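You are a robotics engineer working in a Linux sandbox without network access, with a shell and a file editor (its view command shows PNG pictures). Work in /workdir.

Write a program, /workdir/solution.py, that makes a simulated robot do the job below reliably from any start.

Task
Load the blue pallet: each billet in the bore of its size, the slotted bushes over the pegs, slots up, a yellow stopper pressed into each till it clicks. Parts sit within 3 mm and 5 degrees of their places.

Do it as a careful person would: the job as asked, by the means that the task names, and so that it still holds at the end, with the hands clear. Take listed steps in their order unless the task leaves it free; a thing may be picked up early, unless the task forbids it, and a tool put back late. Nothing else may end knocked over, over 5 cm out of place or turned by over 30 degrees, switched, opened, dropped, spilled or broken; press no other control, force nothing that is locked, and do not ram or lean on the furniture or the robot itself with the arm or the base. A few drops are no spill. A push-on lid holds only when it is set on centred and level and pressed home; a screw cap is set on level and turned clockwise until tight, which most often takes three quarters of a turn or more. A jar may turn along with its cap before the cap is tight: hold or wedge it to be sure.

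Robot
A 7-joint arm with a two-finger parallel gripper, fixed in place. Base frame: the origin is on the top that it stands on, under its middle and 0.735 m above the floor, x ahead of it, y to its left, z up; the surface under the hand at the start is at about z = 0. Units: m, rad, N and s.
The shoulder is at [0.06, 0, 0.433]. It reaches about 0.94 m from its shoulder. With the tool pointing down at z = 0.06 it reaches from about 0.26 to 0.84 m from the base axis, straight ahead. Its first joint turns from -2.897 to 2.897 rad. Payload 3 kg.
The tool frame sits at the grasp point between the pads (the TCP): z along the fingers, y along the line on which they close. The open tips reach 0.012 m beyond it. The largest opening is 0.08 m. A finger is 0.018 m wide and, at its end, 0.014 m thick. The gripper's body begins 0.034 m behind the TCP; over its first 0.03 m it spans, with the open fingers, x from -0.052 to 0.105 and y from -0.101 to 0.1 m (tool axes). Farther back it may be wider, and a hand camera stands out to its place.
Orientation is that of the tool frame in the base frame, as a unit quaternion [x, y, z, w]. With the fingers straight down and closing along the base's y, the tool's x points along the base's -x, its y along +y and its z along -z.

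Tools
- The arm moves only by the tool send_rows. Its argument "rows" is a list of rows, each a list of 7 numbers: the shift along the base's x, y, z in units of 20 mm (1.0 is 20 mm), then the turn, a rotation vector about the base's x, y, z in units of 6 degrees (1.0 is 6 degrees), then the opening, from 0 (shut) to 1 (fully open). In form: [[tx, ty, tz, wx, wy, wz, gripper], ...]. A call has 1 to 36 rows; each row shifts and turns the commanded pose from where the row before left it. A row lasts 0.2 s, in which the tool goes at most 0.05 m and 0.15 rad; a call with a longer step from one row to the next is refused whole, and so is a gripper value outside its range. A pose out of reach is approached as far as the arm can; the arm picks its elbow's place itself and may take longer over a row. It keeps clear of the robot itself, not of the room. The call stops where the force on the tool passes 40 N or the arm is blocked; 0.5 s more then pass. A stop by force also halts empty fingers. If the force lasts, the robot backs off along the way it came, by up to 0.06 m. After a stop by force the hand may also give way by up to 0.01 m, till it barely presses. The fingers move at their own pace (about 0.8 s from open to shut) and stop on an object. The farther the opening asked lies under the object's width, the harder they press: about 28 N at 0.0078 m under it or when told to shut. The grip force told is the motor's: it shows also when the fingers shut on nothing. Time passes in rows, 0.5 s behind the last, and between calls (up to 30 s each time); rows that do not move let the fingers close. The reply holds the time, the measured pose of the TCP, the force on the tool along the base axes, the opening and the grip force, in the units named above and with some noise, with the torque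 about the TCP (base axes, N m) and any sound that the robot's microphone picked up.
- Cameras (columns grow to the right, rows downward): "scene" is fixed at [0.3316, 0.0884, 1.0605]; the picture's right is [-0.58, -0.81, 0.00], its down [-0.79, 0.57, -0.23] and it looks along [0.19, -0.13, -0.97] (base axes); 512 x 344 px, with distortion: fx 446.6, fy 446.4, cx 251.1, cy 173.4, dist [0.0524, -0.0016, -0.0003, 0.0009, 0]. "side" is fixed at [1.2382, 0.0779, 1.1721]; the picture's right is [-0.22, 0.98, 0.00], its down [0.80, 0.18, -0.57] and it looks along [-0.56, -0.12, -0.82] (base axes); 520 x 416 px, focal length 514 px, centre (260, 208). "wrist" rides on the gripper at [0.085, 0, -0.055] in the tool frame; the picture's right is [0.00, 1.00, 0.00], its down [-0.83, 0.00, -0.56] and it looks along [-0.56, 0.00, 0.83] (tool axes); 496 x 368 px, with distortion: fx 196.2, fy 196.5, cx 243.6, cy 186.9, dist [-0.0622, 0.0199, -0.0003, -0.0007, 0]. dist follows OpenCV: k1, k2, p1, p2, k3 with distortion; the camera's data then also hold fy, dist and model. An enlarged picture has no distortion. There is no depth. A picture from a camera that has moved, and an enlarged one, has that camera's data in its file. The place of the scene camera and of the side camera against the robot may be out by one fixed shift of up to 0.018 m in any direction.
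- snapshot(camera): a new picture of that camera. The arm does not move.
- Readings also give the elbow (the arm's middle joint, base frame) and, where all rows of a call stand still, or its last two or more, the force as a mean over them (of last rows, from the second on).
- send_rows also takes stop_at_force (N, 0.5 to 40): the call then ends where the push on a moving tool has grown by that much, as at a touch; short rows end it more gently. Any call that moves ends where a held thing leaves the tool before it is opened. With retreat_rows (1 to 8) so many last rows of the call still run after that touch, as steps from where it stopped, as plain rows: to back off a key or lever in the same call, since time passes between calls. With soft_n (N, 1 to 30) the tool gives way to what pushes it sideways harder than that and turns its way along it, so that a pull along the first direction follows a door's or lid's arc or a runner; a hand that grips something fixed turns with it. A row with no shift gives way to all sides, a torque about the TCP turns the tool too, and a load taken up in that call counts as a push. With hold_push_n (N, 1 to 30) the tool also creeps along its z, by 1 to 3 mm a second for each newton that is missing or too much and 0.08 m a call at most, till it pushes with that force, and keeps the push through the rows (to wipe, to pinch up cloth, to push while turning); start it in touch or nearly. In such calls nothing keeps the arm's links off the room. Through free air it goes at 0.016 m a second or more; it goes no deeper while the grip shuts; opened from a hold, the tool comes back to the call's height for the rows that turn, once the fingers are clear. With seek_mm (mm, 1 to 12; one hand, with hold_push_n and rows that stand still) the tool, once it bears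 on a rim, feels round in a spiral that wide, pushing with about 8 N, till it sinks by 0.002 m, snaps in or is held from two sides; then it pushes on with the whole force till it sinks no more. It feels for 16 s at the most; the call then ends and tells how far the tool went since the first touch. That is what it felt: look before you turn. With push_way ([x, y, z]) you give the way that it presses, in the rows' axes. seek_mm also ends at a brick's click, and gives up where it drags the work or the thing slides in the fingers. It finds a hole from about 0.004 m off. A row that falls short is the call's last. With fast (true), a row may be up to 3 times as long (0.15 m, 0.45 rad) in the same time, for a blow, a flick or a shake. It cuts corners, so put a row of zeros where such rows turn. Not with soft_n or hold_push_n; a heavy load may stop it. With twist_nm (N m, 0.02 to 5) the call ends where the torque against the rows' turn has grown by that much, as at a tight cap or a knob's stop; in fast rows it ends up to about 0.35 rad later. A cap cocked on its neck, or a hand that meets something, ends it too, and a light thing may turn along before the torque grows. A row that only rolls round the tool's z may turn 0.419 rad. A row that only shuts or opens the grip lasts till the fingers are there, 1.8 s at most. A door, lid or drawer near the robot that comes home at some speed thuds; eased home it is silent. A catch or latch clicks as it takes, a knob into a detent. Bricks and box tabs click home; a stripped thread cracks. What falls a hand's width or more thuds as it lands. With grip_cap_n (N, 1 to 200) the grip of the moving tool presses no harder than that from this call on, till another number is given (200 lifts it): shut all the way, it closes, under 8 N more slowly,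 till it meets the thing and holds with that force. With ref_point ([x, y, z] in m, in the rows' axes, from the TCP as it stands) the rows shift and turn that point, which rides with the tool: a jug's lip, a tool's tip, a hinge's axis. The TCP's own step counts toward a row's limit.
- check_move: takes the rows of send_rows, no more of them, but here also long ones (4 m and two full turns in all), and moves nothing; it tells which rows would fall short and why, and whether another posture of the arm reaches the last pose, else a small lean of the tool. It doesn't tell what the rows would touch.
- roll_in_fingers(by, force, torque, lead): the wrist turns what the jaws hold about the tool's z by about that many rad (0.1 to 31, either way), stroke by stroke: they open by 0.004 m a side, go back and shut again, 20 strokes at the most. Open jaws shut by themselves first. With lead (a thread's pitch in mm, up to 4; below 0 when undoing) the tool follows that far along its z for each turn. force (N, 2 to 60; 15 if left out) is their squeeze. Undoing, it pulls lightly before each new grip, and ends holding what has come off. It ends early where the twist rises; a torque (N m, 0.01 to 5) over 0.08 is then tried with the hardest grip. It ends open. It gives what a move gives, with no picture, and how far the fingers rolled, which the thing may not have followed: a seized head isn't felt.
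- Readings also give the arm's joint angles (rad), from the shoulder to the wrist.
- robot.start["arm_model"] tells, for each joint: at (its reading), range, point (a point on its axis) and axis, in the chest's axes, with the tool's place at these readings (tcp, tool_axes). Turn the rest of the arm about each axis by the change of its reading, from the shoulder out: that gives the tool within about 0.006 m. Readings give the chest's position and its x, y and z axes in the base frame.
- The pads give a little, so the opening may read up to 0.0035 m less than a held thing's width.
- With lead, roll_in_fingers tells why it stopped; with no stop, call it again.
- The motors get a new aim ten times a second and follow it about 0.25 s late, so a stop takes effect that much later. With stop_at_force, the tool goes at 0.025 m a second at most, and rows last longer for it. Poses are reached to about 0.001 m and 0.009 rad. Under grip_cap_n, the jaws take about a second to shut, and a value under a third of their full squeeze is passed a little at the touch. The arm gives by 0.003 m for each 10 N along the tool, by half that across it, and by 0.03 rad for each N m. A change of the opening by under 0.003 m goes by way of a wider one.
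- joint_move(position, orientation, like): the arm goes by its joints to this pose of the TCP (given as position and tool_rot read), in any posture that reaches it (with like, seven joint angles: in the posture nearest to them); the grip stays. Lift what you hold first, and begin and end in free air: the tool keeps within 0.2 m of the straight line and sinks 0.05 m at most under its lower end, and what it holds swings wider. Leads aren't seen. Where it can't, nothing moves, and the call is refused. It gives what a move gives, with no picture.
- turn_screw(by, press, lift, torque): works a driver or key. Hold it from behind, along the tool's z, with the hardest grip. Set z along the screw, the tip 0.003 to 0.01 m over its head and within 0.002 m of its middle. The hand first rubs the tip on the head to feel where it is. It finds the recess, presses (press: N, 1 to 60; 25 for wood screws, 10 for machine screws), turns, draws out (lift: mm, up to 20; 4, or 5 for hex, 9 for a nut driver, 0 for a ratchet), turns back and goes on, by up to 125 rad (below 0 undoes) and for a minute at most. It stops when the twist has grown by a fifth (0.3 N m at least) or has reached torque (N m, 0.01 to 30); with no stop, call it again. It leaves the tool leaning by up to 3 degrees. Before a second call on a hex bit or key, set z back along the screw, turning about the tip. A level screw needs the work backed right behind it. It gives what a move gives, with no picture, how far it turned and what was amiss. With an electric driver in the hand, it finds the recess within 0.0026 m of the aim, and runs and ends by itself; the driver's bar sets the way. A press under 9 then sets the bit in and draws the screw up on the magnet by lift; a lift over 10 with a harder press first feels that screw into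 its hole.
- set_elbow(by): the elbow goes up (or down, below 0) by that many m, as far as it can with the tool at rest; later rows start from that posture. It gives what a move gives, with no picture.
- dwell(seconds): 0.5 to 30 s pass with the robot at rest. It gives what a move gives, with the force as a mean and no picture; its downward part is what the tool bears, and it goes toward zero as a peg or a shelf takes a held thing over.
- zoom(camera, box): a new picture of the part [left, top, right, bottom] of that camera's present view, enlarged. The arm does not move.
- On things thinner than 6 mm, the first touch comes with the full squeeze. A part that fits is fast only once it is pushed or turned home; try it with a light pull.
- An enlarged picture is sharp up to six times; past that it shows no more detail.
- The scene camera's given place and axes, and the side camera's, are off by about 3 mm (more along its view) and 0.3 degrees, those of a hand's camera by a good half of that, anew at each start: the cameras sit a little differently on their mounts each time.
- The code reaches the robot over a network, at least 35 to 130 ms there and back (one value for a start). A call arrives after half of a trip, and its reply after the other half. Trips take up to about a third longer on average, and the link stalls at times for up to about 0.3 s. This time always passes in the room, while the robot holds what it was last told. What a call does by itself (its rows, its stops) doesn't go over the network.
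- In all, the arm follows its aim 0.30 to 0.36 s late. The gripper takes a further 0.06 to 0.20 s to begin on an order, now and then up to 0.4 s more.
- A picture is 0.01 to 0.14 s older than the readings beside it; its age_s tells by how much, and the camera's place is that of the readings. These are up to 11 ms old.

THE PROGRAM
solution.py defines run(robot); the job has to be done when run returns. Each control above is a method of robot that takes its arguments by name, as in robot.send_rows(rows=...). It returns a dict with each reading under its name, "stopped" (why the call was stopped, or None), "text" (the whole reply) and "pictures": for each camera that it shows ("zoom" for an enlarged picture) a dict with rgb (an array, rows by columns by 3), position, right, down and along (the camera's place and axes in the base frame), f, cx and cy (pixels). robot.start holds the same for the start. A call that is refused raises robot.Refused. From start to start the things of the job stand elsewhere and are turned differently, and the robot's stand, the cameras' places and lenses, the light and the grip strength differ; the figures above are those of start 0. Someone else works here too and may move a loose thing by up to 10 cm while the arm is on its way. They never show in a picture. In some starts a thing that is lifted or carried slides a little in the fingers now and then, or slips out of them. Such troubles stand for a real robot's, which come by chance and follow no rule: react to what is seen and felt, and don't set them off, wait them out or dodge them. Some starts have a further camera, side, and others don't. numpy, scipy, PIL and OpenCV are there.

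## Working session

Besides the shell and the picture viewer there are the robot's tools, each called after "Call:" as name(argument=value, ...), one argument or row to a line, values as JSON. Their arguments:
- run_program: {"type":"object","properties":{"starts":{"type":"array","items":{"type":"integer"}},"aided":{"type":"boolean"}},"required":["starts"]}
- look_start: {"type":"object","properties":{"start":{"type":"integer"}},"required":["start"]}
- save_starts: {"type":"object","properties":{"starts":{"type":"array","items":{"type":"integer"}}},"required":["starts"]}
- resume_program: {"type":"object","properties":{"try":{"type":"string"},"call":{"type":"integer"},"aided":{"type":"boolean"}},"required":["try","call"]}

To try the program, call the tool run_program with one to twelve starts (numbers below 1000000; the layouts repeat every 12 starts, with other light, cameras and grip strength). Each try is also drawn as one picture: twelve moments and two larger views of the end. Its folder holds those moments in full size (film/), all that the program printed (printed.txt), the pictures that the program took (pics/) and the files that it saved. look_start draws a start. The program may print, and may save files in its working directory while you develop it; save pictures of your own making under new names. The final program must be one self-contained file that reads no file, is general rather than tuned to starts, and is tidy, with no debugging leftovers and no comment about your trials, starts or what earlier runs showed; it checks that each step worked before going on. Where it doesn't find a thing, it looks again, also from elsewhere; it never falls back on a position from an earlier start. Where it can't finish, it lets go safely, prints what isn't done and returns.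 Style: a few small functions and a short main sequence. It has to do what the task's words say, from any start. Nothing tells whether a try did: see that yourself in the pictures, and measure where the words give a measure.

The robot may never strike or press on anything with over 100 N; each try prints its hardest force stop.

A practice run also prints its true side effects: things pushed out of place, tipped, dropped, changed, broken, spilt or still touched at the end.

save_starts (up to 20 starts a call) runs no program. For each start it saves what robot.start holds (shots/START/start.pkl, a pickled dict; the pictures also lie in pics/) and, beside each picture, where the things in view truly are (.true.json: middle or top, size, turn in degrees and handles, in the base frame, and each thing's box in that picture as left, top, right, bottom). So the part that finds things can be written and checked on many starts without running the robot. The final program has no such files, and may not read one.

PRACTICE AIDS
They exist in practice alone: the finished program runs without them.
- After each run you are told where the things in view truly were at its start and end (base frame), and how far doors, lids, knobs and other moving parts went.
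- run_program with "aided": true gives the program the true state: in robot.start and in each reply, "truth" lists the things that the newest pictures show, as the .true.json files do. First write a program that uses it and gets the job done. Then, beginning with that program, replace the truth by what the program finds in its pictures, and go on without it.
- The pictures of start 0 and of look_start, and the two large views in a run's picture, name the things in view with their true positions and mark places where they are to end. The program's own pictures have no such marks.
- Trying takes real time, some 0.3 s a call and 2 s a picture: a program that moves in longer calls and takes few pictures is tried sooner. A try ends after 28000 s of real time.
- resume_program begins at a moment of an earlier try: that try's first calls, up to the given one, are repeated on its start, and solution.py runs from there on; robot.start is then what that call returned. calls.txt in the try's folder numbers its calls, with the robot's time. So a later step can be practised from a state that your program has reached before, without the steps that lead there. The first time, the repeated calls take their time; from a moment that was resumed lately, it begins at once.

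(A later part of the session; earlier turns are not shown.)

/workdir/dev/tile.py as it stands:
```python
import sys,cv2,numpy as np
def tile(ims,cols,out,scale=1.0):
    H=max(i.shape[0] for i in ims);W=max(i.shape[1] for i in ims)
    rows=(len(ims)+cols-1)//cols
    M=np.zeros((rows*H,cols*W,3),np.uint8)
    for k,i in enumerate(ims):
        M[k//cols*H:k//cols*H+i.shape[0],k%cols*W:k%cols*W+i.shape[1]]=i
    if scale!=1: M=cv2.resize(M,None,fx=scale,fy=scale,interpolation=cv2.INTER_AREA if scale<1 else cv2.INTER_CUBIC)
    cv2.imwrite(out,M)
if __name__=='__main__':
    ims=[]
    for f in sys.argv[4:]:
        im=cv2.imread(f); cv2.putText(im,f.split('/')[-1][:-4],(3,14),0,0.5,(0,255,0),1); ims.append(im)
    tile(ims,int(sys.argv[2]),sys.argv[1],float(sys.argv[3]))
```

Call:
run_program(
  starts=[2,10,24,25,28,32],
  aided=true,
)

```text
start 2: the program ran to its end; ended at 1248 s after 801 calls; force stops 0; side effects: none; picture: runs/019_start2/film.png
truly, at the start (base frame, m): thirty five millimetre billet middle [0.908, 0.039, 0.025], turned -1.0 degrees; thirty millimetre billet middle [0.803, -0.108, 0.025], turned -6.0 degrees; twenty five millimetre billet middle [0.728, -0.026, 0.025], turned 103.0 degrees; twenty millimetre billet middle [0.709, -0.081, 0.025], turned -167.0 degrees; slotted bush middle [0.464, -0.16, 0.025], turned 78.0 degrees; slotted bush middle [0.322, -0.287, 0.025], turned 53.0 degrees; slotted bush middle [0.298, -0.043, 0.025], turned 157.0 degrees; slotted bush middle [0.533, 0.076, 0.025], turned 81.0 degrees; bush stopper middle [0.713, 0.059, 0.013], turned -95.0 degrees; bush stopper middle [0.525, -0.144, 0.013], turned 40.0 degrees; bush stopper middle [0.376, -0.125, 0.013], turned -118.0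 degrees; bush stopper middle [0.564, -0.237, 0.013], turned -13.0 degrees; parts pallet middle [0.54, -0.025, 0.026], turned -180.0 degrees
truly, at the end (base frame, m): thirty five millimetre billet middle [0.633, 0.005, 0.033], turned -138.0 degrees; thirty millimetre billet middle [0.571, 0.005, 0.033], turned -42.0 degrees; twenty five millimetre billet middle [0.509, 0.005, 0.033], turned 106.0 degrees; twenty millimetre billet middle [0.447, 0.005, 0.033], turned -174.0 degrees; slotted bush middle [0.447, -0.058, 0.053], turned 76.0 degrees; slotted bush middle [0.633, -0.058, 0.053], turned 50.0 degrees; slotted bush middle [0.509, -0.058, 0.053], turned 145.0 degrees; slotted bush middle [0.571, -0.058, 0.053], turned 101.0 degrees; bush stopper middle [0.571, -0.058, 0.082], turned -87.0 degrees; bush stopper middle [0.633, -0.058, 0.082], turned 36.0 degrees; bush stopper middle [0.447, -0.058, 0.082], turned -120.0 degrees; bush stopper middle [0.509, -0.058, 0.082], turned -10.0 degrees; parts pallet middle [0.54, -0.025, 0.026], turned -180.0 degrees; bore plug middle [0.435, -0.265, 0.018], turned 90.0 degrees; bore plug middle [0.4, -0.245, 0.018], turned 90.0 degrees; pulse button middle [0.492, -0.355, 0.075], slid to -0.0 (shut 0.0, open 0.004)
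truly, parts that move: pulse button slides from 0 (shut) to 4 (open) mm: -0 at the start, -0 to -0 on the way, -0 at the end; comparator head slides from 0 (shut) to 42 (open) mm: 0.3 at the start, 0.3 to 0.3 on the way, 0.3 at the end; demagnetiser power switch turns from 0 (shut) to 60 (open) degrees: 0 at the start, 0 to 0 on the way, 0 at the end; vice jaw slides from 0 (shut) to 36 (open) mm: 0 at the start, 0 to 0 on the way, 0 at the end
Looking again: the part has slipped out of the fingers
Looking again: stopped in row 7: the force on the tool changed by as much as was asked; the commanded pose now lies on the row's line, as far along as the tool got
Not loaded: slotted bush, slotted bush

start 10: the program ran to its end; ended at 1631 s after 1070 calls; force stops 0; side effects: none; picture: runs/019_start10/film.png
truly, at the start (base frame, m): thirty five millimetre billet middle [0.664, -0.107, 0.025], turned -152.0 degrees; thirty millimetre billet middle [0.689, -0.175, 0.025], turned -81.0 degrees; twenty five millimetre billet middle [0.429, -0.187, 0.025], turned 148.0 degrees; twenty millimetre billet middle [0.683, 0.014, 0.025], turned -167.0 degrees; slotted bush middle [0.224, -0.057, 0.025], turned 152.0 degrees; slotted bush middle [0.436, 0.079, 0.025], turned 129.0 degrees; slotted bush middle [0.295, -0.185, 0.025], turned 177.0 degrees; slotted bush middle [0.161, -0.062, 0.025], turned -59.0 degrees; bush stopper middle [0.553, -0.146, 0.013], turned -3.0 degrees; bush stopper middle [0.293, -0.133, 0.013], turned 80.0 degrees; bush stopper middle [0.229, 0.021, 0.013], turned 104.0 degrees; bush stopper middle [0.499, -0.163, 0.013], turned 55.0 degrees; parts pallet middle [0.44, -0.025, 0.026], turned 180.0 degrees
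truly, at the end (base frame, m): thirty five millimetre billet middle [0.533, 0.005, 0.033], turned -122.0 degrees; thirty millimetre billet middle [0.471, 0.005, 0.033], turned -64.0 degrees; twenty five millimetre billet middle [0.409, 0.005, 0.033], turned 86.0 degrees; twenty millimetre billet middle [0.347, 0.005, 0.033], turned -167.0 degrees; slotted bush middle [0.471, -0.058, 0.053], turned 149.0 degrees; slotted bush middle [0.409, -0.058, 0.053], turned 62.0 degrees; slotted bush middle [0.347, -0.058, 0.053], turned 173.0 degrees; slotted bush middle [0.533, -0.058, 0.053], turned 11.0 degrees; bush stopper middle [0.347, -0.058, 0.082], turned 2.0 degrees; bush stopper middle [0.471, -0.058, 0.082], turned 87.0 degrees; bush stopper middle [0.533, -0.058, 0.082], turned 104.0 degrees; bush stopper middle [0.409, -0.058, 0.082], turned 51.0 degrees; parts pallet middle [0.44, -0.025, 0.026], turned -180.0 degrees; bore plug middle [0.335, -0.265, 0.018], turned 90.0 degrees; bore plug middle [0.3, -0.245, 0.018], turned 90.0 degrees; pulse button middle [0.392, -0.355, 0.075], slid to -0.0 (shut 0.0, open 0.004)
truly, parts that move: pulse button slides from 0 (shut) to 4 (open) mm: -0 at the start, -0 to -0 on the way, -0 at the end; comparator head slides from 0 (shut) to 42 (open) mm: 0.3 at the start, 0.3 to 0.3 on the way, 0.3 at the end; demagnetiser power switch turns from 0 (shut) to 60 (open) degrees: 0 at the start, 0 to 0 on the way, 0 at the end; vice jaw slides from 0 (shut) to 36 (open) mm: 0 at the start, 0 to 0 on the way, 0 at the end; vice crank turns from 0 (shut) to 3240 (open) degrees: 0 at the start, 0 to 0 on the way, 0 at the end
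Looking again: the 35 mm billet doesn't go down
Looking again: stopped in row 7: the force on the tool changed by as much as was asked; the commanded pose now lies on the row's line, as far along as the tool got
Looking again: stopped in row 7: the force on the tool changed by as much as was asked; the commanded pose now lies on the row's line, as far along as the tool got
Looking again: stopped in row 7: the force on the tool changed by as much as was asked; the commanded pose now lies on the row's line, as far along as the tool got
Not loaded: slotted bush, slotted bush

start 24: the program ran to its end; ended at 1142 s after 702 calls; force stops 0; side effects: none; picture: runs/019_start24/film.png
truly, at the start (base frame, m): thirty five millimetre billet middle [0.63, -0.197, 0.025], turned 127.0 degrees; thirty millimetre billet middle [0.598, 0.077, 0.025], turned -43.0 degrees; twenty five millimetre billet middle [0.913, -0.073, 0.025], turned -50.0 degrees; twenty millimetre billet middle [0.73, -0.043, 0.025], turned -62.0 degrees; slotted bush middle [0.409, -0.162, 0.025], turned -119.0 degrees; slotted bush middle [0.257, 0.05, 0.025], turned -164.0 degrees; slotted bush middle [0.278, -0.125, 0.025], turned 91.0 degrees; slotted bush middle [0.337, -0.078, 0.025], turned 131.0 degrees; bush stopper middle [0.81, -0.099, 0.013], turned -14.0 degrees; bush stopper middle [0.75, 0.06, 0.013], turned -43.0 degrees; bush stopper middle [0.317, -0.242, 0.013], turned 34.0 degrees; bush stopper middle [0.19, -0.13, 0.013], turned -112.0 degrees; bore plug middle [0.4, -0.245, 0.018], turned 90.0 degrees; pulse button middle [0.492, -0.355, 0.075], slid to -0.0 (shut 0.0, open 0.004); bore plug middle [0.435, -0.265, 0.018], turned 90.0 degrees;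 comparator head middle [0.3, -0.463, 0.187], slid to 0.0003 (shut 0.0, open 0.042)
truly, at the end (base frame, m): thirty five millimetre billet middle [0.633, 0.005, 0.033], turned 131.0 degrees; thirty millimetre billet middle [0.571, 0.005, 0.033], turned -51.0 degrees; twenty five millimetre billet middle [0.509, 0.005, 0.033], turned -119.0 degrees; twenty millimetre billet middle [0.447, 0.005, 0.033], turned -57.0 degrees; slotted bush middle [0.447, -0.058, 0.053], turned -118.0 degrees; slotted bush middle [0.633, -0.058, 0.053], turned -169.0 degrees; slotted bush middle [0.571, -0.058, 0.053], turned 91.0 degrees; slotted bush middle [0.509, -0.057, 0.053], turned 125.0 degrees; bush stopper middle [0.571, -0.058, 0.082], turned -13.0 degrees; bush stopper middle [0.447, -0.058, 0.082], turned -45.0 degrees; bush stopper middle [0.509, -0.057, 0.082], turned 40.0 degrees; bush stopper middle [0.633, -0.058, 0.082], turned -118.0 degrees; parts pallet middle [0.54, -0.025, 0.026], turned -180.0 degrees; bore plug middle [0.435, -0.265, 0.018], turned 90.0 degrees; bore plug middle [0.4, -0.245, 0.018], turned 90.0 degrees; pulse button middle [0.492, -0.355, 0.075], slid to -0.0 (shut 0.0, open 0.004)
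truly, parts that move: pulse button slides from 0 (shut) to 4 (open) mm: -0 at the start, -0 to -0 on the way, -0 at the end; comparator head slides from 0 (shut) to 42 (open) mm: 0.3 at the start, 0.3 to 0.3 on the way, 0.3 at the end; demagnetiser power switch turns from 0 (shut) to 60 (open) degrees: 0 at the start, 0 to 0 on the way, 0 at the end; vice jaw slides from 0 (shut) to 36 (open) mm: 0 at the start, 0 to 0 on the way, 0 at the end; vice crank turns from 0 (shut) to 3240 (open) degrees: 0 at the start, 0 to 0 on the way, 0 at the end; comparator power button slides from 0 (shut) to 4 (open) mm: -0 at the start, -0 to -0 on the way, -0 at the end
Looking again: the 30 mm billet isn't home
Looking again: the slotted bush is no longer where it was
Looking again: the slotted bush isn't home
Not loaded: slotted bush, slotted bush

start 25: the program ran to its end; ended at 821 s after 491 calls; force stops 0; side effects: none; picture: runs/019_start25/film.png
truly, at the start (base frame, m): thirty five millimetre billet middle [0.491, -0.519, 0.025], turned -32.0 degrees; thirty millimetre billet middle [0.374, -0.737, 0.025], turned -169.0 degrees; twenty five millimetre billet middle [0.221, -0.406, 0.025], turned 78.0 degrees; twenty millimetre billet middle [0.319, -0.539, 0.025], turned -78.0 degrees; slotted bush middle [0.165, -0.337, 0.025], turned 22.0 degrees; slotted bush middle [0.184, -0.248, 0.025], turned -129.0 degrees; slotted bush middle [0.074, -0.258, 0.025], turned -121.0 degrees; slotted bush middle [0.262, -0.221, 0.025], turned 154.0 degrees; bush stopper middle [0.464, -0.604, 0.013], turned 96.0 degrees; bush stopper middle [0.419, -0.657, 0.013], turned 70.0 degrees; bush stopper middle [0.262, -0.587, 0.013], turned -90.0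 degrees; bush stopper middle [0.336, -0.231, 0.013], turned -145.0 degrees; pulse button middle [0.097, -0.599, 0.075], slid to -0.0 (shut 0.0, open 0.004); comparator head middle [-0.115, -0.54, 0.187], slid to 0.0003 (shut 0.0, open 0.042); bore plug middle [0.12, -0.495, 0.018], turned 45.0 degrees; bore plug middle [0.11, -0.456, 0.018], turned 45.0 degrees
truly, at the end (base frame, m): thirty five millimetre billet middle [0.451, -0.444, 0.033], turned -31.0 degrees; thirty millimetre billet middle [0.407, -0.401, 0.033], turned 149.0 degrees; twenty five millimetre billet middle [0.363, -0.356, 0.033], turned 82.0 degrees; twenty millimetre billet middle [0.319, -0.313, 0.033], turned -79.0 degrees; slotted bush middle [0.275, -0.357, 0.053], turned 20.0 degrees; slotted bush middle [0.363, -0.445, 0.053], turned -137.0 degrees; slotted bush middle [0.406, -0.488, 0.053], turned -119.0 degrees; slotted bush middle [0.319, -0.401, 0.053], turned 159.0 degrees; bush stopper middle [0.319, -0.401, 0.082], turned 96.0 degrees; bush stopper middle [0.275, -0.357, 0.082], turned 73.0 degrees; bush stopper middle [0.363, -0.445, 0.082], turned -90.0 degrees; bush stopper middle [0.406, -0.488, 0.082], turned -144.0 degrees; parts pallet middle [0.364, -0.4, 0.026], turned 135.0 degrees; bore plug middle [0.12, -0.495, 0.018], turned 45.0 degrees; bore plug middle [0.11, -0.456, 0.018], turned 45.0 degrees; pulse button middle [0.097, -0.599, 0.075], slid to -0.0 (shut 0.0, open 0.004)
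truly, parts that move: pulse button slides from 0 (shut) to 4 (open) mm: -0 at the start, -0 to -0 on the way, -0 at the end; comparator head slides from 0 (shut) to 42 (open) mm: 0.3 at the start, 0.3 to 0.3 on the way, 0.3 at the end; demagnetiser power switch turns from 0 (shut) to 60 (open) degrees: 0 at the start, 0 to 0 on the way, 0 at the end; comparator power button slides from 0 (shut) to 4 (open) mm: -0 at the start, -0 to -0 on the way, -0 at the end; vice jaw slides from 0 (shut) to 36 (open) mm: 0 at the start, 0 to 0 on the way, 0 at the end
Not loaded: slotted bush, slotted bush

start 28: the program ran to its end; ended at 837 s after 520 calls; force stops 0; side effects: none; picture: runs/019_start28/film.png
truly, at the start (base frame, m): thirty five millimetre billet middle [0.907, -0.025, 0.025], turned -174.0 degrees; thirty millimetre billet middle [0.767, -0.194, 0.025], turned -174.0 degrees; twenty five millimetre billet middle [0.716, -0.125, 0.025], turned -92.0 degrees; twenty millimetre billet middle [0.618, 0.073, 0.025], turned -155.0 degrees; slotted bush middle [0.262, -0.12, 0.025], turned 5.0 degrees; slotted bush middle [0.343, -0.209, 0.025], turned -92.0 degrees; slotted bush middle [0.529, -0.196, 0.025], turned 179.0 degrees; slotted bush middle [0.523, -0.252, 0.025], turned 178.0 degrees; bush stopper middle [0.592, -0.184, 0.013], turned 37.0 degrees; bush stopper middle [0.748, 0.023, 0.013], turned 21.0 degrees; bush stopper middle [0.353, -0.076, 0.013], turned -98.0 degrees; bush stopper middle [0.248, -0.023, 0.013], turned -24.0 degrees
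truly, at the end (base frame, m): thirty five millimetre billet middle [0.633, 0.005, 0.033], turned 54.0 degrees; thirty millimetre billet middle [0.571, 0.005, 0.033], turned -174.0 degrees; twenty five millimetre billet middle [0.509, 0.005, 0.033], turned -95.0 degrees; twenty millimetre billet middle [0.447, 0.005, 0.033], turned -161.0 degrees; slotted bush middle [0.571, -0.057, 0.053], turned 0.0 degrees; slotted bush middle [0.447, -0.058, 0.053], turned -95.0 degrees; slotted bush middle [0.509, -0.058, 0.053], turned 178.0 degrees; slotted bush middle [0.633, -0.058, 0.053], turned -145.0 degrees; bush stopper middle [0.447, -0.058, 0.082], turned 32.0 degrees; bush stopper middle [0.509, -0.058, 0.082], turned 27.0 degrees; bush stopper middle [0.571, -0.057, 0.082], turned -105.0 degrees; bush stopper middle [0.633, -0.058, 0.082], turned -7.0 degrees; parts pallet middle [0.54, -0.025, 0.026], turned -180.0 degrees; bore plug middle [0.435, -0.265, 0.018], turned 90.0 degrees; bore plug middle [0.4, -0.245, 0.018], turned 90.0 degrees; pulse button middle [0.492, -0.355, 0.075], slid to -0.0 (shut 0.0, open 0.004)
truly, parts that move: pulse button slides from 0 (shut) to 4 (open) mm: -0 at the start, -0 to -0 on the way, -0 at the end; comparator head slides from 0 (shut) to 42 (open) mm: 0.3 at the start, 0.3 to 0.3 on the way, 0.3 at the end; demagnetiser power switch turns from 0 (shut) to 60 (open) degrees: 0 at the start, 0 to 0 on the way, 0 at the end; vice jaw slides from 0 (shut) to 36 (open) mm: 0 at the start, 0 to 0 on the way, 0 at the end; vice crank turns from 0 (shut) to 3240 (open) degrees: 0 at the start, 0 to 0 on the way, 0 at the end
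Not loaded: slotted bush, slotted bush

start 32: the program ran to its end; ended at 1346 s after 896 calls; force stops 0; side effects: none; picture: runs/019_start32/film.png
truly, at the start (base frame, m): thirty five millimetre billet middle [0.68, 0.386, 0.025], turned 9.0 degrees; thirty millimetre billet middle [0.499, 0.509, 0.025], turned 9.0 degrees; twenty five millimetre billet middle [0.482, 0.219, 0.025], turned 33.0 degrees; twenty millimetre billet middle [0.412, 0.599, 0.025], turned 63.0 degrees; slotted bush middle [0.426, 0.529, 0.025], turned 85.0 degrees; slotted bush middle [0.162, 0.198, 0.025], turned -116.0 degrees; slotted bush middle [0.308, 0.149, 0.025], turned 101.0 degrees; slotted bush middle [0.167, 0.278, 0.025], turned -168.0 degrees; bush stopper middle [0.442, 0.279, 0.013], turned 22.0 degrees; bush stopper middle [0.508, 0.63, 0.013], turned -32.0 degrees; bush stopper middle [0.362, 0.244, 0.013], turned 143.0 degrees; bush stopper middle [0.249, 0.167, 0.013], turned -65.0 degrees; parts pallet middle [0.329, 0.364, 0.026], turned -135.0 degrees
truly, at the end (base frame, m): thirty five millimetre billet middle [0.373, 0.45, 0.033], turned -28.0 degrees; thirty millimetre billet middle [0.329, 0.406, 0.033], turned 16.0 degrees; twenty five millimetre billet middle [0.286, 0.362, 0.033], turned 34.0 degrees; twenty millimetre billet middle [0.242, 0.317, 0.033], turned 64.0 degrees; slotted bush middle [0.287, 0.273, 0.053], turned 77.0 degrees; slotted bush middle [0.417, 0.406, 0.053], turned -115.0 degrees; slotted bush middle [0.33, 0.317, 0.053], turned 104.0 degrees; slotted bush middle [0.374, 0.362, 0.053], turned -176.0 degrees; bush stopper middle [0.287, 0.273, 0.082], turned 21.0 degrees; bush stopper middle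 [0.374, 0.362, 0.082], turned -39.0 degrees; bush stopper middle [0.33, 0.317, 0.082], turned 139.0 degrees; bush stopper middle [0.417, 0.406, 0.082], turned -55.0 degrees; parts pallet middle [0.329, 0.363, 0.026], turned -135.0 degrees; bore plug middle [0.424, 0.12, 0.018], turned 135.0 degrees; bore plug middle [0.385, 0.11, 0.018], turned 135.0 degrees; pulse button middle [0.528, 0.097, 0.075], slid to -0.0 (shut 0.0, open 0.004)
truly, parts that move: pulse button slides from 0 (shut) to 4 (open) mm: -0 at the start, -0 to -0 on the way, -0 at the end; comparator head slides from 0 (shut) to 42 (open) mm: 0.3 at the start, 0.3 to 0.3 on the way, 0.3 at the end; demagnetiser power switch turns from 0 (shut) to 60 (open) degrees: 0 at the start, 0 to 0 on the way, 0 at the end; vice jaw slides from 0 (shut) to 36 (open) mm: 0 at the start, 0 to 0 on the way, 0 at the end; vice crank turns from 0 (shut) to 3240 (open) degrees: 0 at the start, 0 to 0 on the way, 0 at the end
Looking again: the 35 mm billet isn't home
Looking again: the part has slipped out of the fingers
Looking again: the part has slipped out of the fingers
Looking again: stopped in row 7: the force on the tool changed by as much as was asked; the commanded pose now lies on the row's line, as far along as the tool got
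Looking again: stopped in row 7: the force on the tool changed by as much as was asked; the commanded pose now lies on the row's line, as far along as the tool got
Not loaded: slotted bush, slotted bush, slotted bush
```

```bash
cd /workdir; for s in 2 10; do echo == $s; grep -n -B14 -A3 "^!! Look" runs/019_start$s/log.txt | grep -v zoom | sed 's/; the commanded.*//; s/np.float64//g' | cut -c1-215; done | head -120
```

```text
== 2
496-best_parts [('sl[0.842, -0.28, 0.002, -0.0, -0.0]', 0.0, 0), ('sl[0.838, -0.279, 0.002, -0.0, 0.0]', 0.0, 0), ('sl[0.838, -0.328, 0.002, 0.0, -0.0]', 0.0, 0)] (0.0s)
497-inspect (array([ 0.774 , -0.2829,  0.0018]), []) (1.0s)
498-find_parts (['sl[0.51, -0.057, 0.029, -0.001, -0.0]', 'sl[0.571, -0.058, 0.03, -0.0, -0.0]'], 'MISSING', ['slotted bush']) (11.3s)
499-next_plan 
500-== slotted bush cost 1.55 [ 0.5708 -0.0577  0.0298 -0.1125  0.    ] grip [ 0.  0. 38.] [0. 0.] [ 0.4477 -0.0575  0.0298 -0.1473  0.    ] SEAT (1.1s)
501-best_route ('z', [361, 319, 277, 235, 193, 160, 127], 'strain 0.70') (0.5s)
502-  #327 t589 send 13 {} [0.5725, -0.0545, 0.1261] w 0.046 F [0.4, 0.6, 0.3] J [0.0, 0.5, -0.1, 2.3, 0.1, 0.3, -0.1]  
504-refine sl [-0.8 -0.2 -0.   0.  -0. ] 0.87/70  est-true [-1.   0.1  1.8]
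505-  #329 t592 send 8 {'soft_n': 20, 'stop_at_force': 6} [0.5703, -0.0582, 0.0682] w 0.046 F [0.8, 0.0, -0.4] J [-0.0, 0.7, -0.1, 2.3, 0.1, 0.2, -0.1]  
506-  #330 t594 send 1 {} [0.5707, -0.0577, 0.0682] w 0.029 F [-0.1, -0.3, -0.4] J [-0.0, 0.7, -0.1, 2.3, 0.1, 0.2, -0.1]  
507-best_route ('z', [153, 153, 153, 153, 153, 153, 153, 153, 153, 140], 'strain 0.66') (0.5s)
508-  #331 t597 send 15 {} [0.5318, -0.0567, 0.1534] w 0.0 F [-0.5, -0.3, -0.4] J [0.0, 0.4, -0.1, 2.5, 0.1, 0.3, -0.1]  STOP stopped in row 10: the held thing left the tool
509:!! Looking again: the part has slipped out of the fingers
510-  #332 t599 send 1 {} [0.5321, -0.0565, 0.1533] w 0.008 F [-0.2, 0.8, 0.2] J [0.0, 0.4, -0.1, 2.5, 0.1, 0.3, -0.1]  
511-  #333 t601 send 6 {} [0.5314, -0.0558, 0.2129] w 0.008 F [0.3, -0.3, -0.9] J [0.0, 0.2, -0.1, 2.5, 0.1, 0.5, -0.0]  
512-  #334 t602 send 3 {} [0.5314, -0.0559, 0.2128] w 0.008 F [0.0, 0.2, 0.3] J [0.0, 0.2, -0.1, 2.5, 0.1, 0.5, -0.0]  
--
695-  #476 t795 send 11 {} [0.4473, -0.0563, 0.1404] w 0.0296 F [-0.2, 0.4, -1.3] J [0.2, 0.3, -0.3, 2.7, 0.5, 0.2, -0.3]  
697-held_part ('grip [-0.2  0.3 36.6] [0.  0.1]', 'was', 'grip [ 0.  0. 38.] [0. 0.]', 0.77, 'est-true [ 0.5 -0.6  2.8]') (0.1s)
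698-track_pallet (True, array([ 0.5402, -0.025 ,  0.0014,  0.0005, -0.    ]), 0.82) (0.1s)
699-  #478 t797 send 11 {'soft_n': 20, 'stop_at_force': 6} [0.4476, -0.0569, 0.1194] w 0.0296 F [-0.4, 0.5, 1.7] J [0.1, 0.4, -0.2, 2.7, 0.5, 0.1, -0.4]  STOP stopped in row 7: the force on the tool changed by as mu
700-best_route ('z', [153, 153, 153, 153, 153, 140], 'strain 0.64') (0.5s)
701-  #479 t800 send 9 {} [0.5091, -0.0563, 0.1403] w 0.0296 F [0.1, 1.0, -1.7] J [0.2, 0.4, -0.3, 2.5, 0.4, 0.3, -0.3]  
703-held_part ('grip [ 0.5  0.4 37.4] [0.  2.1]', 'was', 'grip [ 0.  0. 38.] [0. 0.]', 0.76, 'est-true [0.1 0.3 0.9]') (0.1s)
704-  #481 t804 send 15 {'soft_n': 20, 'stop_at_force': 6} [0.5096, -0.0581, 0.0726] w 0.0296 F [3.9, 0.9, -0.7] J [0.1, 0.6, -0.1, 2.4, 0.5, 0.2, -0.4]  
705-  #482 t805 send 6 {'soft_n': 5, 'stop_at_force': 7} [0.5095, -0.058, 0.0676] w 0.0296 F [-0.3, -0.5, 0.7] J [0.1, 0.6, -0.1, 2.4, 0.5, 0.2, -0.4]  STOP stopped in row 4: the force on the tool changed by as much
706-lower ('rise 0.5', False) (0.0s)
707-  #483 t807 send 1 {} [0.5095, -0.058, 0.0676] w 0.0387 F [-0.3, 0.3, 0.3] J [0.1, 0.6, -0.1, 2.4, 0.5, 0.2, -0.4]  
708-  #484 t809 send 6 {} [0.5109, -0.0585, 0.1277] w 0.0387 F [-0.3, -0.6, -0.6] J [0.2, 0.4, -0.3, 2.5, 0.4, 0.3, -0.3]  
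709:!! Looking again: stopped in row 7: the force on the tool changed by as much as was asked
710-  #485 t810 send 1 {} [0.5109, -0.0585, 0.1277] w 0.0477 F [0.3, -0.9, 0.1] J [0.2, 0.4, -0.3, 2.5, 0.4, 0.3, -0.3]  
711-  #486 t812 send 6 {} [0.5143, -0.0595, 0.1892] w 0.0477 F [-0.5, -0.1, 0.0] J [0.3, 0.3, -0.4, 2.5, 0.2, 0.4, -0.2]  
712-  #487 t814 send 3 {} [0.5144, -0.0595, 0.1892] w 0.0477 F [-0.4, 0.3, 0.0] J [0.3, 0.3, -0.4, 2.5, 0.2, 0.4, -0.2]  
== 10
121-held_part ('grip [-2.2  0.3 62.7] [-0.  -2.2]', 'was', 'grip [ 0.  0. 38.] [0. 0.]', 0.48, 'est-true [-21.6  -0.2  -8.5]') (0.1s)
122-track_pallet (True, array([ 0.4393, -0.0249,  0.0005,  0.0013, -0.    ]), 0.94) (0.0s)
123-  #83 t159 send 3 {'soft_n': 20, 'stop_at_force': 6} [0.53, 0.0052, 0.0945] w 0.034 F [-0.3, -0.1, -3.6] J [0.2, 0.5, -0.1, 2.4, 0.3, 0.1, -0.3]  
124-  #84 t160 send 12 {'soft_n': 5, 'stop_at_force': 7} [0.5305, 0.0052, 0.088] w 0.034 F [-0.6, -0.6, -1.6] J [0.2, 0.6, -0.1, 2.4, 0.3, 0.1, -0.2]  STOP stopped in row 4: the force on the tool changed by as much 
125-  #85 t177 send 5 {'hold_push_n': 10, 'seek_mm': 4, 'push_way': [0, 0, -1]} [0.5352, 0.0029, 0.0865] w 0.034 F [-1.2, -0.2, 6.3] J [0.1, 0.6, -0.1, 2.4, 0.3, 0.1, -0.3]  
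126-best_route ('z', [87, 87, 87, 87, 87, 58, 58, 58, 58, 58, 58, 58], 'strain 0.67') (0.7s)
127-  #86 t183 send 20 {} [0.6655, -0.1054, 0.06] w 0.034 F [-2.5, 2.0, 6.7] J [0.1, 0.9, -0.3, 1.9, 0.5, 0.5, 0.2]  
129-held_part ('grip [-7.6 -0.6 57.3] [ 0.  -6.6]', 'was', 'grip [ 0.  0. 38.] [0. 0.]', 0.8, 'est-true [-0.   0.4  0.1]') (0.1s)
130-  #88 t184 send 3 {'soft_n': 20, 'stop_at_force': 6} [0.6563, -0.1028, 0.0576] w 0.034 F [0.9, 0.4, -2.9] J [0.2, 0.9, -0.3, 1.9, 0.5, 0.3, 0.2]  
131-  #89 t186 send 4 {'soft_n': 5, 'stop_at_force': 7} [0.6571, -0.1025, 0.0574] w 0.034 F [0.2, 0.4, -2.8] J [0.2, 0.9, -0.3, 1.9, 0.5, 0.3, 0.2]  STOP stopped in row 3: the force on the tool changed by as much as
132-lower ('rise -0.1', False) (0.0s)
133-  #90 t187 send 1 {} [0.6572, -0.1026, 0.0574] w 0.0433 F [-0.3, 0.3, 0.8] J [0.2, 0.9, -0.3, 1.9, 0.5, 0.3, 0.3]  
134-  #91 t189 send 6 {} [0.6518, -0.0979, 0.1163] w 0.0433 F [0.2, 0.6, -0.7] J [0.2, 0.7, -0.3, 2.0, 0.4, 0.4, 0.3]  
135:!! Looking again: the 35 mm billet doesn't go down
136-  #92 t190 send 1 {} [0.6518, -0.0979, 0.1163] w 0.052 F [-0.8, -0.5, 0.1] J [0.2, 0.7, -0.3, 2.0, 0.4, 0.4, 0.3]  
137-  #93 t192 send 6 {} [0.6469, -0.0943, 0.1762] w 0.052 F [-0.1, 0.1, -1.2] J [0.3, 0.6, -0.4, 2.1, 0.4, 0.4, 0.3]  
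138-  #94 t194 send 3 {} [0.6469, -0.0944, 0.1761] w 0.052 F [0.6, 0.4, 0.2] J [0.3, 0.6, -0.4, 2.1, 0.4, 0.4, 0.3]  
--
613-  #405 t735 send 11 {} [0.4081, -0.0584, 0.14] w 0.0296 F [-0.7, 0.3, -2.0] J [0.1, 0.2, -0.2, 2.8, 0.4, 0.1, -0.3]  
615-held_part ('grip [-0.2 -0.4 37.5] [ 0.  -0.3]', 'was', 'grip [ 0.  0. 38.] [0. 0.]', 0.76, 'est-true [-0.7 -0.1  1.5]') (0.1s)
616-track_pallet (True, array([ 0.4394, -0.0248,  0.0005, -0.0037, -0.    ]), 0.82) (0.1s)
617-  #407 t738 send 11 {'soft_n': 20, 'stop_at_force': 6} [0.4083, -0.0581, 0.1197] w 0.0295 F [0.7, 1.1, 0.6] J [0.0, 0.3, -0.1, 2.8, 0.5, 0.0, -0.4]  STOP stopped in row 7: the force on the tool changed by as muc
618-best_route ('z', [152, 152, 152, 152, 152, 139], 'strain 0.80') (0.5s)
619-  #408 t741 send 9 {} [0.4685, -0.0569, 0.1397] w 0.0295 F [-0.8, -0.3, -0.9] J [0.2, 0.3, -0.2, 2.6, 0.4, 0.2, -0.3]  
621-held_part ('grip [-0.6 -0.2 37.8] [ 0.  -0.9]', 'was', 'grip [ 0.  0. 38.] [0. 0.]', 0.75, 'est-true [-0.2  0.2  0.9]') (0.1s)
622-  #410 t744 send 15 {'soft_n': 20, 'stop_at_force': 6} [0.4696, -0.058, 0.0717] w 0.0295 F [4.4, -1.2, -0.5] J [-0.0, 0.6, -0.0, 2.6, 0.5, 0.0, -0.4]  
623-  #411 t746 send 6 {'soft_n': 5, 'stop_at_force': 7} [0.4699, -0.0578, 0.0673] w 0.0295 F [0.9, -0.3, 0.5] J [-0.0, 0.6, -0.0, 2.6, 0.5, 0.0, -0.4]  STOP stopped in row 4: the force on the tool changed by as muc
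624-lower ('rise 0.7', False) (0.0s)
625-  #412 t747 send 1 {} [0.4699, -0.0578, 0.0672] w 0.0384 F [0.5, -0.7, 0.1] J [-0.0, 0.6, -0.0, 2.6, 0.5, 0.0, -0.4]  
626-  #413 t749 send 5 {} [0.4679, -0.0577, 0.1274] w 0.0384 F [1.7, -0.6, 0.8] J [0.1, 0.4, -0.2, 2.6, 0.4, 0.1, -0.3]  
627:!! Looking again: stopped in row 7: the force on the tool changed by as much as was asked
628-  #414 t750 send 1 {} [0.4679, -0.0577, 0.1273] w 0.0477 F [0.1, 0.6, 0.0] J [0.1, 0.4, -0.2, 2.6, 0.4, 0.1, -0.3]  
629-  #415 t752 send 6 {} [0.4679, -0.0582, 0.1875] w 0.0477 F [0.1, 0.2, -0.6] J [0.3, 0.2, -0.4, 2.7, 0.2, 0.3, -0.1]  
630-  #416 t753 send 3 {} [0.468, -0.0583, 0.1875] w 0.0477 F [0.7, 0.2, -0.5] J [0.3, 0.2, -0.4, 2.7, 0.2, 0.3, -0.1]  
--
829-  #570 t955 send 14 {} [0.4089, -0.0582, 0.1403] w 0.0296 F [-0.1, 0.6, -1.5] J [-0.3, 0.2, 0.1, 2.8, -0.2, 0.1, -0.4]  
831-held_part ('grip [-0.1 -0.2 36.8] [ 0.  -0.2]', 'was', 'grip [ 0.  0. 38.] [0. 0.]', 0.77, 'est-true [-1.1 -0.   1.5]') (0.1s)
832-track_pallet (True, array([ 0.4391, -0.0248,  0.0007, -0.0026, -0.    ]), 0.8) (0.1s)
833-  #572 t958 send 11 {'soft_n': 20, 'stop_at_force': 6} [0.4091, -0.0588, 0.1194] w 0.0296 F [-0.3, 0.6, 0.5] J [-0.2, 0.3, 0.0, 2.8, -0.2, 0.0, -0.4]  STOP stopped in row 7: the force on the tool changed by as m
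834-best_route ('z', [152, 152, 152, 152, 152, 139], 'strain 0.79') (0.6s)
835-  #573 t961 send 12 {} [0.4696, -0.0573, 0.1383] w 0.0296 F [0.1, -0.6, -0.8] J [-0.2, 0.3, 0.0, 2.6, -0.0, 0.2, 0.0]  
837-held_part ('grip [ 0.3 -0.2 38. ] [0.  1.9]', 'was', 'grip [ 0.  0. 38.] [0. 0.]', 0.75, 'est-true [-0.2 -0.1  0.3]') (0.1s)
838-  #575 t965 send 15 {'soft_n': 20, 'stop_at_force': 6} [0.4706, -0.0581, 0.0733] w 0.0296 F [1.3, 0.5, -1.9] J [-0.2, 0.5, 0.0, 2.6, -0.0, 0.1, 0.0]  STOP stopped in row 15: the force on the tool changed by as m
839-  #576 t967 send 6 {'soft_n': 5, 'stop_at_force': 7} [0.4708, -0.0581, 0.067] w 0.0296 F [-0.6, -0.2, -1.2] J [-0.1, 0.6, -0.0, 2.6, -0.0, 0.1, 0.0]  STOP stopped in row 5: the force on the tool changed by as mu
840-lower ('rise 0.1', False) (0.0s)
841-  #577 t968 send 1 {} [0.4708, -0.0581, 0.0669] w 0.0382 F [-0.7, 0.7, 0.3] J [-0.1, 0.6, -0.0, 2.6, -0.0, 0.1, 0.0]  
842-  #578 t970 send 6 {} [0.4713, -0.0588, 0.1266] w 0.0382 F [-0.5, -0.4, 0.3] J [-0.2, 0.4, 0.0, 2.6, -0.0, 0.2, 0.0]  
843:!! Looking again: stopped in row 7: the force on the tool changed by as much as was asked
844-  #579 t971 send 1 {} [0.4714, -0.0588, 0.1265] w 0.0476 F [-0.9, 0.5, -1.7] J [-0.2, 0.4, 0.0, 2.6, -0.0, 0.2, 0.0]  
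845-  #580 t973 send 5 {} [0.4734, -0.0588, 0.1871] w 0.0476 F [-0.1, 0.3, -0.5] J [-0.2, 0.2, 0.0, 2.6, 0.0, 0.4, -0.0]  
846-  #581 t974 send 3 {} [0.4735, -0.0586, 0.1871] w 0.0476 F [0.0, 0.1, 0.3] J [-0.2, 0.2, 0.0, 2.6, -0.0, 0.4, 0.0]  
--
1261-  #896 t1396 send 14 {} [0.4083, -0.0585, 0.1401] w 0.0296 F [0.1, -0.3, -1.8] J [-0.0, 0.2, -0.1, 2.8, 0.2, 0.1, 0.4]  
1263-held_part ('grip [-0.9 -0.3 37.4] [0.  0.3]', 'was', 'grip [ 0.  0. 38.] [0. 0.]', 0.78, 'est-true [0.2 0.1 1.7]') (0.1s)
1264-track_pallet (True, array([ 0.4398, -0.0244,  0.0007, -0.0036, -0.    ]), 0.74) (0.1s)
1265-  #898 t1399 send 11 {'soft_n': 20, 'stop_at_force': 6} [0.4091, -0.0578, 0.1197] w 0.0296 F [0.3, -1.4, 0.9] J [-0.1, 0.3, -0.0, 2.8, 0.2, 0.0, 0.4]  STOP stopped in row 7: the force on the tool changed by as 
1266-best_route ('z', [152, 152, 152, 152, 152, 139], 'strain 0.80') (0.7s)
1267-  #899 t1402 send 12 {} [0.4686, -0.0584, 0.1397] w 0.0296 F [0.3, 1.2, -2.1] J [-0.1, 0.3, -0.0, 2.7, 0.1, 0.2, -0.0]  
1269-held_part ('grip [-1.2 -0.1 37.5] [ 0.  -0.7]', 'was', 'grip [ 0.  0. 38.] [0. 0.]', 0.8, 'est-true [-0.3  0.6  1.2]') (0.1s)
1270-  #901 t1406 send 15 {'soft_n': 20, 'stop_at_force': 6} [0.4691, -0.0577, 0.0715] w 0.0296 F [0.0, -0.4, -0.9] J [-0.1, 0.5, -0.0, 2.6, 0.1, 0.0, -0.1]  
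1271-  #902 t1408 send 6 {'soft_n': 5, 'stop_at_force': 7} [0.4693, -0.058, 0.067] w 0.0296 F [0.9, 0.4, 0.3] J [-0.1, 0.6, 0.0, 2.6, 0.1, -0.0, -0.1]  STOP stopped in row 4: the force on the tool changed by as much
1272-lower ('rise 0.4', False) (0.0s)
1273-  #903 t1409 send 1 {} [0.4692, -0.058, 0.0669] w 0.0387 F [0.8, -0.6, 0.1] J [-0.1, 0.6, 0.0, 2.6, 0.1, -0.0, -0.1]  
1274-  #904 t1411 send 5 {} [0.4694, -0.0576, 0.1281] w 0.0387 F [-0.8, -0.6, 0.2] J [-0.1, 0.3, -0.0, 2.6, 0.1, 0.1, -0.1]  
1275:!! Looking again: stopped in row 7: the force on the tool changed by as much as was asked
1276-  #905 t1412 send 1 {} [0.4693, -0.0575, 0.1281] w 0.0476 F [0.2, 1.3, 0.4] J [-0.1, 0.3, -0.0, 2.6, 0.1, 0.1, -0.1]  
1277-  #906 t1414 send 6 {} [0.468, -0.058, 0.187] w 0.0476 F [-0.5, 0.3, 0.4] J [-0.1, 0.1, -0.1, 2.7, 0.0, 0.3, -0.0]  
1278-  #907 t1415 send 3 {} [0.468, -0.0579, 0.1869] w 0.0476 F [-0.7, 0.0, -0.6] J [-0.1, 0.1, -0.1, 2.7, 0.0, 0.3, -0.0]  
```

```bash
cd /workdir && for s in 24 32; do echo == $s; grep -n -B4 "^!! Look" runs/019_start$s/log.txt | grep -v zoom | sed 's/; the commanded.*//; s/np.float64//g' | cut -c1-200 | head -22; done; sed -n 108,121p runs/019_start10/log.txt | cut -c1-200; grep -h is_home runs/019_start25/log.txt | tail -12 | cut -c1-120
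```

```text
== 24
124-  #86 t173 send 6 {} [0.5761, 0.015, 0.1065] w 0.0391 F [-0.7, -0.6, -0.3] J [0.4, 0.6, -0.3, 2.2, 0.1, 0.4, -1.0]  
126-track_pallet (True, array([ 0.5397, -0.025 , -0.0002, -0.0004, -0.    ]), 0.93) (0.0s)
127-is_home (False, '30', 'views', 1, 'sup 0.00', 'off', [0.0, 0.6, -2.1]) (0.1s)
128:!! Looking again: the 30 mm billet isn't home
--
272-best_route ('z', [160, 160, 160, 160, 160, 160, 160, 96], 'strain 0.84') (0.5s)
273-  #183 t337 send 11 {} [0.2963, -0.1359, 0.0972] w 0.0457 F [1.0, 0.3, 0.6] J [-0.2, 0.3, -0.3, 2.8, 0.3, 0.4, -0.2]  
275-refine sl [-0.1  0.2 -0.   0.   0. ] 0.00/0  est-true [ 24.3 -49.1  -0.2]
276:!! Looking again: the slotted bush is no longer where it was
--
341-  #236 t416 send 5 {} [0.6008, -0.0699, 0.1199] w 0.0385 F [0.1, 0.4, 0.0] J [0.1, 0.8, -0.3, 1.7, 0.3, 1.2, 0.0]  
343-track_pallet (True, array([ 0.54  , -0.0247, -0.0005, -0.    ,  0.    ]), 0.9) (0.1s)
344-is_home (np.False_, 'sl', 'views', 1, 'sup 0.75', 'off', [0.4, -1.1, 11.3]) (0.1s)
345:!! Looking again: the slotted bush isn't home
== 32
129-  #88 t176 send 6 {} [0.371, 0.4585, 0.1073] w 0.0436 F [0.1, -0.2, 0.1] J [1.2, 0.6, -0.2, 2.1, -0.0, 0.6, -0.7]  
131-track_pallet (True, array([ 0.329 ,  0.3623, -0.0001,  0.7919, -0.    ]), 0.92) (0.0s)
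132-is_home (False, '35', 'views', 1, 'sup 0.00', 'off', [-0.2, 0.1, -1.1]) (0.1s)
133:!! Looking again: the 35 mm billet isn't home
--
210-  #148 t262 send 9 {'soft_n': 20, 'stop_at_force': 6} [0.4258, 0.529, 0.0382] w 0.046 F [-0.2, 0.2, -0.3] J [1.2, 1.0, -0.3, 1.7, 0.5, 0.5, -0.0]  
211-  #149 t264 send 1 {} [0.4258, 0.529, 0.0382] w 0.029 F [-0.1, 0.5, 0.2] J [1.2, 1.0, -0.3, 1.7, 0.5, 0.5, -0.0]  
212-best_route ('z', [83, 83, 83, 73, 58, 58, 58, 58, 58, 58, 58, 58, 58, 58, 83, 83, 83, 83, 85, 85, 85, 108, 108, 108, 108, 109], 'strain 0.75') (0.6s)
213-  #150 t270 send 33 {} [0.4196, 0.3009, 0.0832] w 0.0 F [0.9, 0.2, -0.7] J [1.0, 0.6, -0.2, 2.4, 0.6, 0.2, -0.3]  STOP stopped in row 24: the held thing left the tool
214:!! Looking again: the part has slipped out of the fingers
--
571-  #379 t660 send 8 {'soft_n': 20, 'stop_at_force': 6} [0.3749, 0.3614, 0.0663] w 0.0459 F [-0.6, 0.0, -0.6] J [1.1, 0.6, -0.1, 2.3, 0.5, 0.2, -0.9]  
572-  #380 t661 send 1 {} [0.3746, 0.3614, 0.0663] w 0.0292 F [-0.7, 0.2, 0.0] J [1.1, 0.6, -0.1, 2.3, 0.5, 0.2, -0.9]  
573-best_route ('z', [152, 152, 152, 152, 139], 'strain 0.63') (0.5s)
574-  #381 t664 send 11 {} [0.3636, 0.3507, 0.1508] w 0.0 F [0.3, 0.0, 0.7] J [1.2, 0.4, -0.3, 2.5, 0.3, 0.3, -0.8]  STOP stopped in row 8: the held thing left the tool
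575:!! Looking again: the part has slipped out of the fingers
--
1024-  #718 t1113 send 6 {'soft_n': 5, 'stop_at_force': 7} [0.3746, 0.3619, 0.0659] w 0.0288 F [0.3, -0.8, 0.9] J [0.9, 0.6, -0.0, 2.4, 0.1, 0.1, -0.0]  STOP stopped in row 4: the force on the tool ch
1025-lower ('rise 0.8', False) (0.0s)
1026-  #719 t1114 send 1 {} [0.3745, 0.3619, 0.0658] w 0.0378 F [0.0, 0.0, 0.3] J [0.9, 0.6, -0.0, 2.4, 0.1, 0.1, -0.0]  
1027-  #720 t1116 send 6 {} [0.3733, 0.3618, 0.1259] w 0.0378 F [-0.3, 0.5, 0.0] J [0.9, 0.4, -0.0, 2.4, 0.0, 0.2, -0.0]  
1028:!! Looking again: stopped in row 7: the force on the tool changed by as much as was asked
track_pallet (True, array([ 0.4397, -0.0248,  0.0005, -0.0002,  0.    ]), 0.91) (0.0s)
is_home (np.True_, '30', 'views', 1, 'sup 0.94', 'off', [0.7, -1.1, -1.4]) (0.1s)
next_plan 
== 35 mm billet cost 0.62 [ 0.6642 -0.1067  0.0002 -0.6985  0.    ] grip [ 0.  0. 38.] [0. 0.] [0.5327 0.0052 0.0085 0.0111 0.    ] SEAT (0.8s)
best_route ('z', [160, 160, 160, 160, 160, 160, 98], 'strain 0.70') (0.6s)
  #77 t147 send 13 {} [0.6641, -0.1069, 0.0984] w 0.0508 F [0.2, -0.4, -0.5] J [0.2, 0.8, -0.3, 1.9, 0.5, 0.5, 0.2]  
  #78 zoom [157, 120, 334, 251]
refine 35 [-0.1  0.3 -0.   0.   0. ] 0.90/64  est-true [0.1 0.5 0.2]
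  #79 t151 send 9 {'soft_n': 20, 'stop_at_force': 6} [0.664, -0.1069, 0.0382] w 0.0508 F [0.3, 0.0, 0.0] J [0.1, 0.9, -0.3, 1.8, 0.5, 0.4, 0.2]  
  #80 t152 send 1 {} [0.664, -0.1068, 0.0383] w 0.0351 F [0.0, 0.5, 0.4] J [0.1, 0.9, -0.3, 1.8, 0.5, 0.4, 0.2]  
best_route ('z', [58, 58, 58, 58, 58, 58, 86, 86, 86, 86, 86, 86, 86], 'strain 0.64') (0.7s)
  #81 t157 send 19 {} [0.5328, 0.0061, 0.0872] w 0.034 F [0.2, -0.5, -1.5] J [0.2, 0.6, -0.1, 2.4, 0.3, 0.2, -0.2]  
  #82 zoom [127, 129, 362, 303]
held_part ('grip [-2.2  0.3 62.7] [-0.  -2.2]', 'was', 'grip [ 0.  0. 38.] [0. 0.]', 0.48, 'est-true [-21.6  -0.2  -8.5]') (0.1s)
is_home (np.True_, '20', 'views', 4, 'sup 0.76', 'off', [-0.2, 0.3, 1.7]) (0.4s)
is_home (np.True_, '25', 'views', 4, 'sup 0.80', 'off', [0.3, 0.3, 3.3]) (0.5s)
is_home (np.True_, '30', 'views', 4, 'sup 0.88', 'off', [0.3, -0.0, 3.6]) (0.5s)
is_home (np.True_, '35', 'views', 4, 'sup 0.87', 'off', [0.4, -0.1, -0.2]) (0.6s)
is_home (np.True_, 'sl', 'views', 4, 'sup 0.78', 'off', [-0.2, 0.4, -0.8]) (0.1s)
is_home (np.True_, 'sl', 'views', 4, 'sup 0.76', 'off', [0.4, 0.1, -0.2]) (0.1s)
is_home (np.True_, 'st', 'views', 4, 'sup 0.78', 'off', [-0.4, 0.4, 0.4]) (0.3s)
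is_home (np.True_, 'st', 'views', 4, 'sup 0.83', 'off', [-0.5, -0.3, 0.7]) (0.3s)
is_home (np.True_, 'st', 'views', 4, 'sup 0.83', 'off', [0.1, -0.2, 0.9]) (0.3s)
is_home (np.True_, 'st', 'views', 4, 'sup 0.80', 'off', [0.1, -0.0, 0.7]) (0.3s)
is_home (False, 'sl', 'views', 4, 'sup 0.00', 'off', [0.0, 0.0, 0.0]) (0.0s)
is_home (False, 'sl', 'views', 4, 'sup 0.00', 'off', [0.0, 0.0, 0.0]) (0.0s)
```

```bash
cd /workdir && ls runs/019_start24/pics | sed -n '1,6p'; sed -n 84,89p runs/019_start24/calls.txt | cut -c1-150; ls runs/019_start24/pics/*.png | wc -l; n=$(head -125 runs/019_start24/log.txt | grep -c zoom); m=$(head -130 runs/019_start32/log.txt | grep -c zoom); k=$(head -120 runs/019_start10/log.txt | grep -c zoom); l=$(head -342 runs/019_start24/log.txt | grep -c zoom); echo $n $m $k $l; python3 dev/tile.py dev/a.png 4 1.0 $(ls runs/019_start24/pics/*zoom*.png | sed -n "${n}p;${l}p") $(ls runs/019_start32/pics/*zoom*.png | sed -n ${m}p) $(ls runs/019_start10/pics/*zoom*.png | sed -n ${k}p)
```

```text
000_scene.json
000_scene.png
000_side.json
000_side.png
000_wrist.json
000_wrist.png
84 169.4 s send_rows
85 171.2 s send_rows
86 173.1 s send_rows
87 173.2 s zoom
88 174.5 s send_rows
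89 176.5 s send_rows
297
32 33 32 90
```

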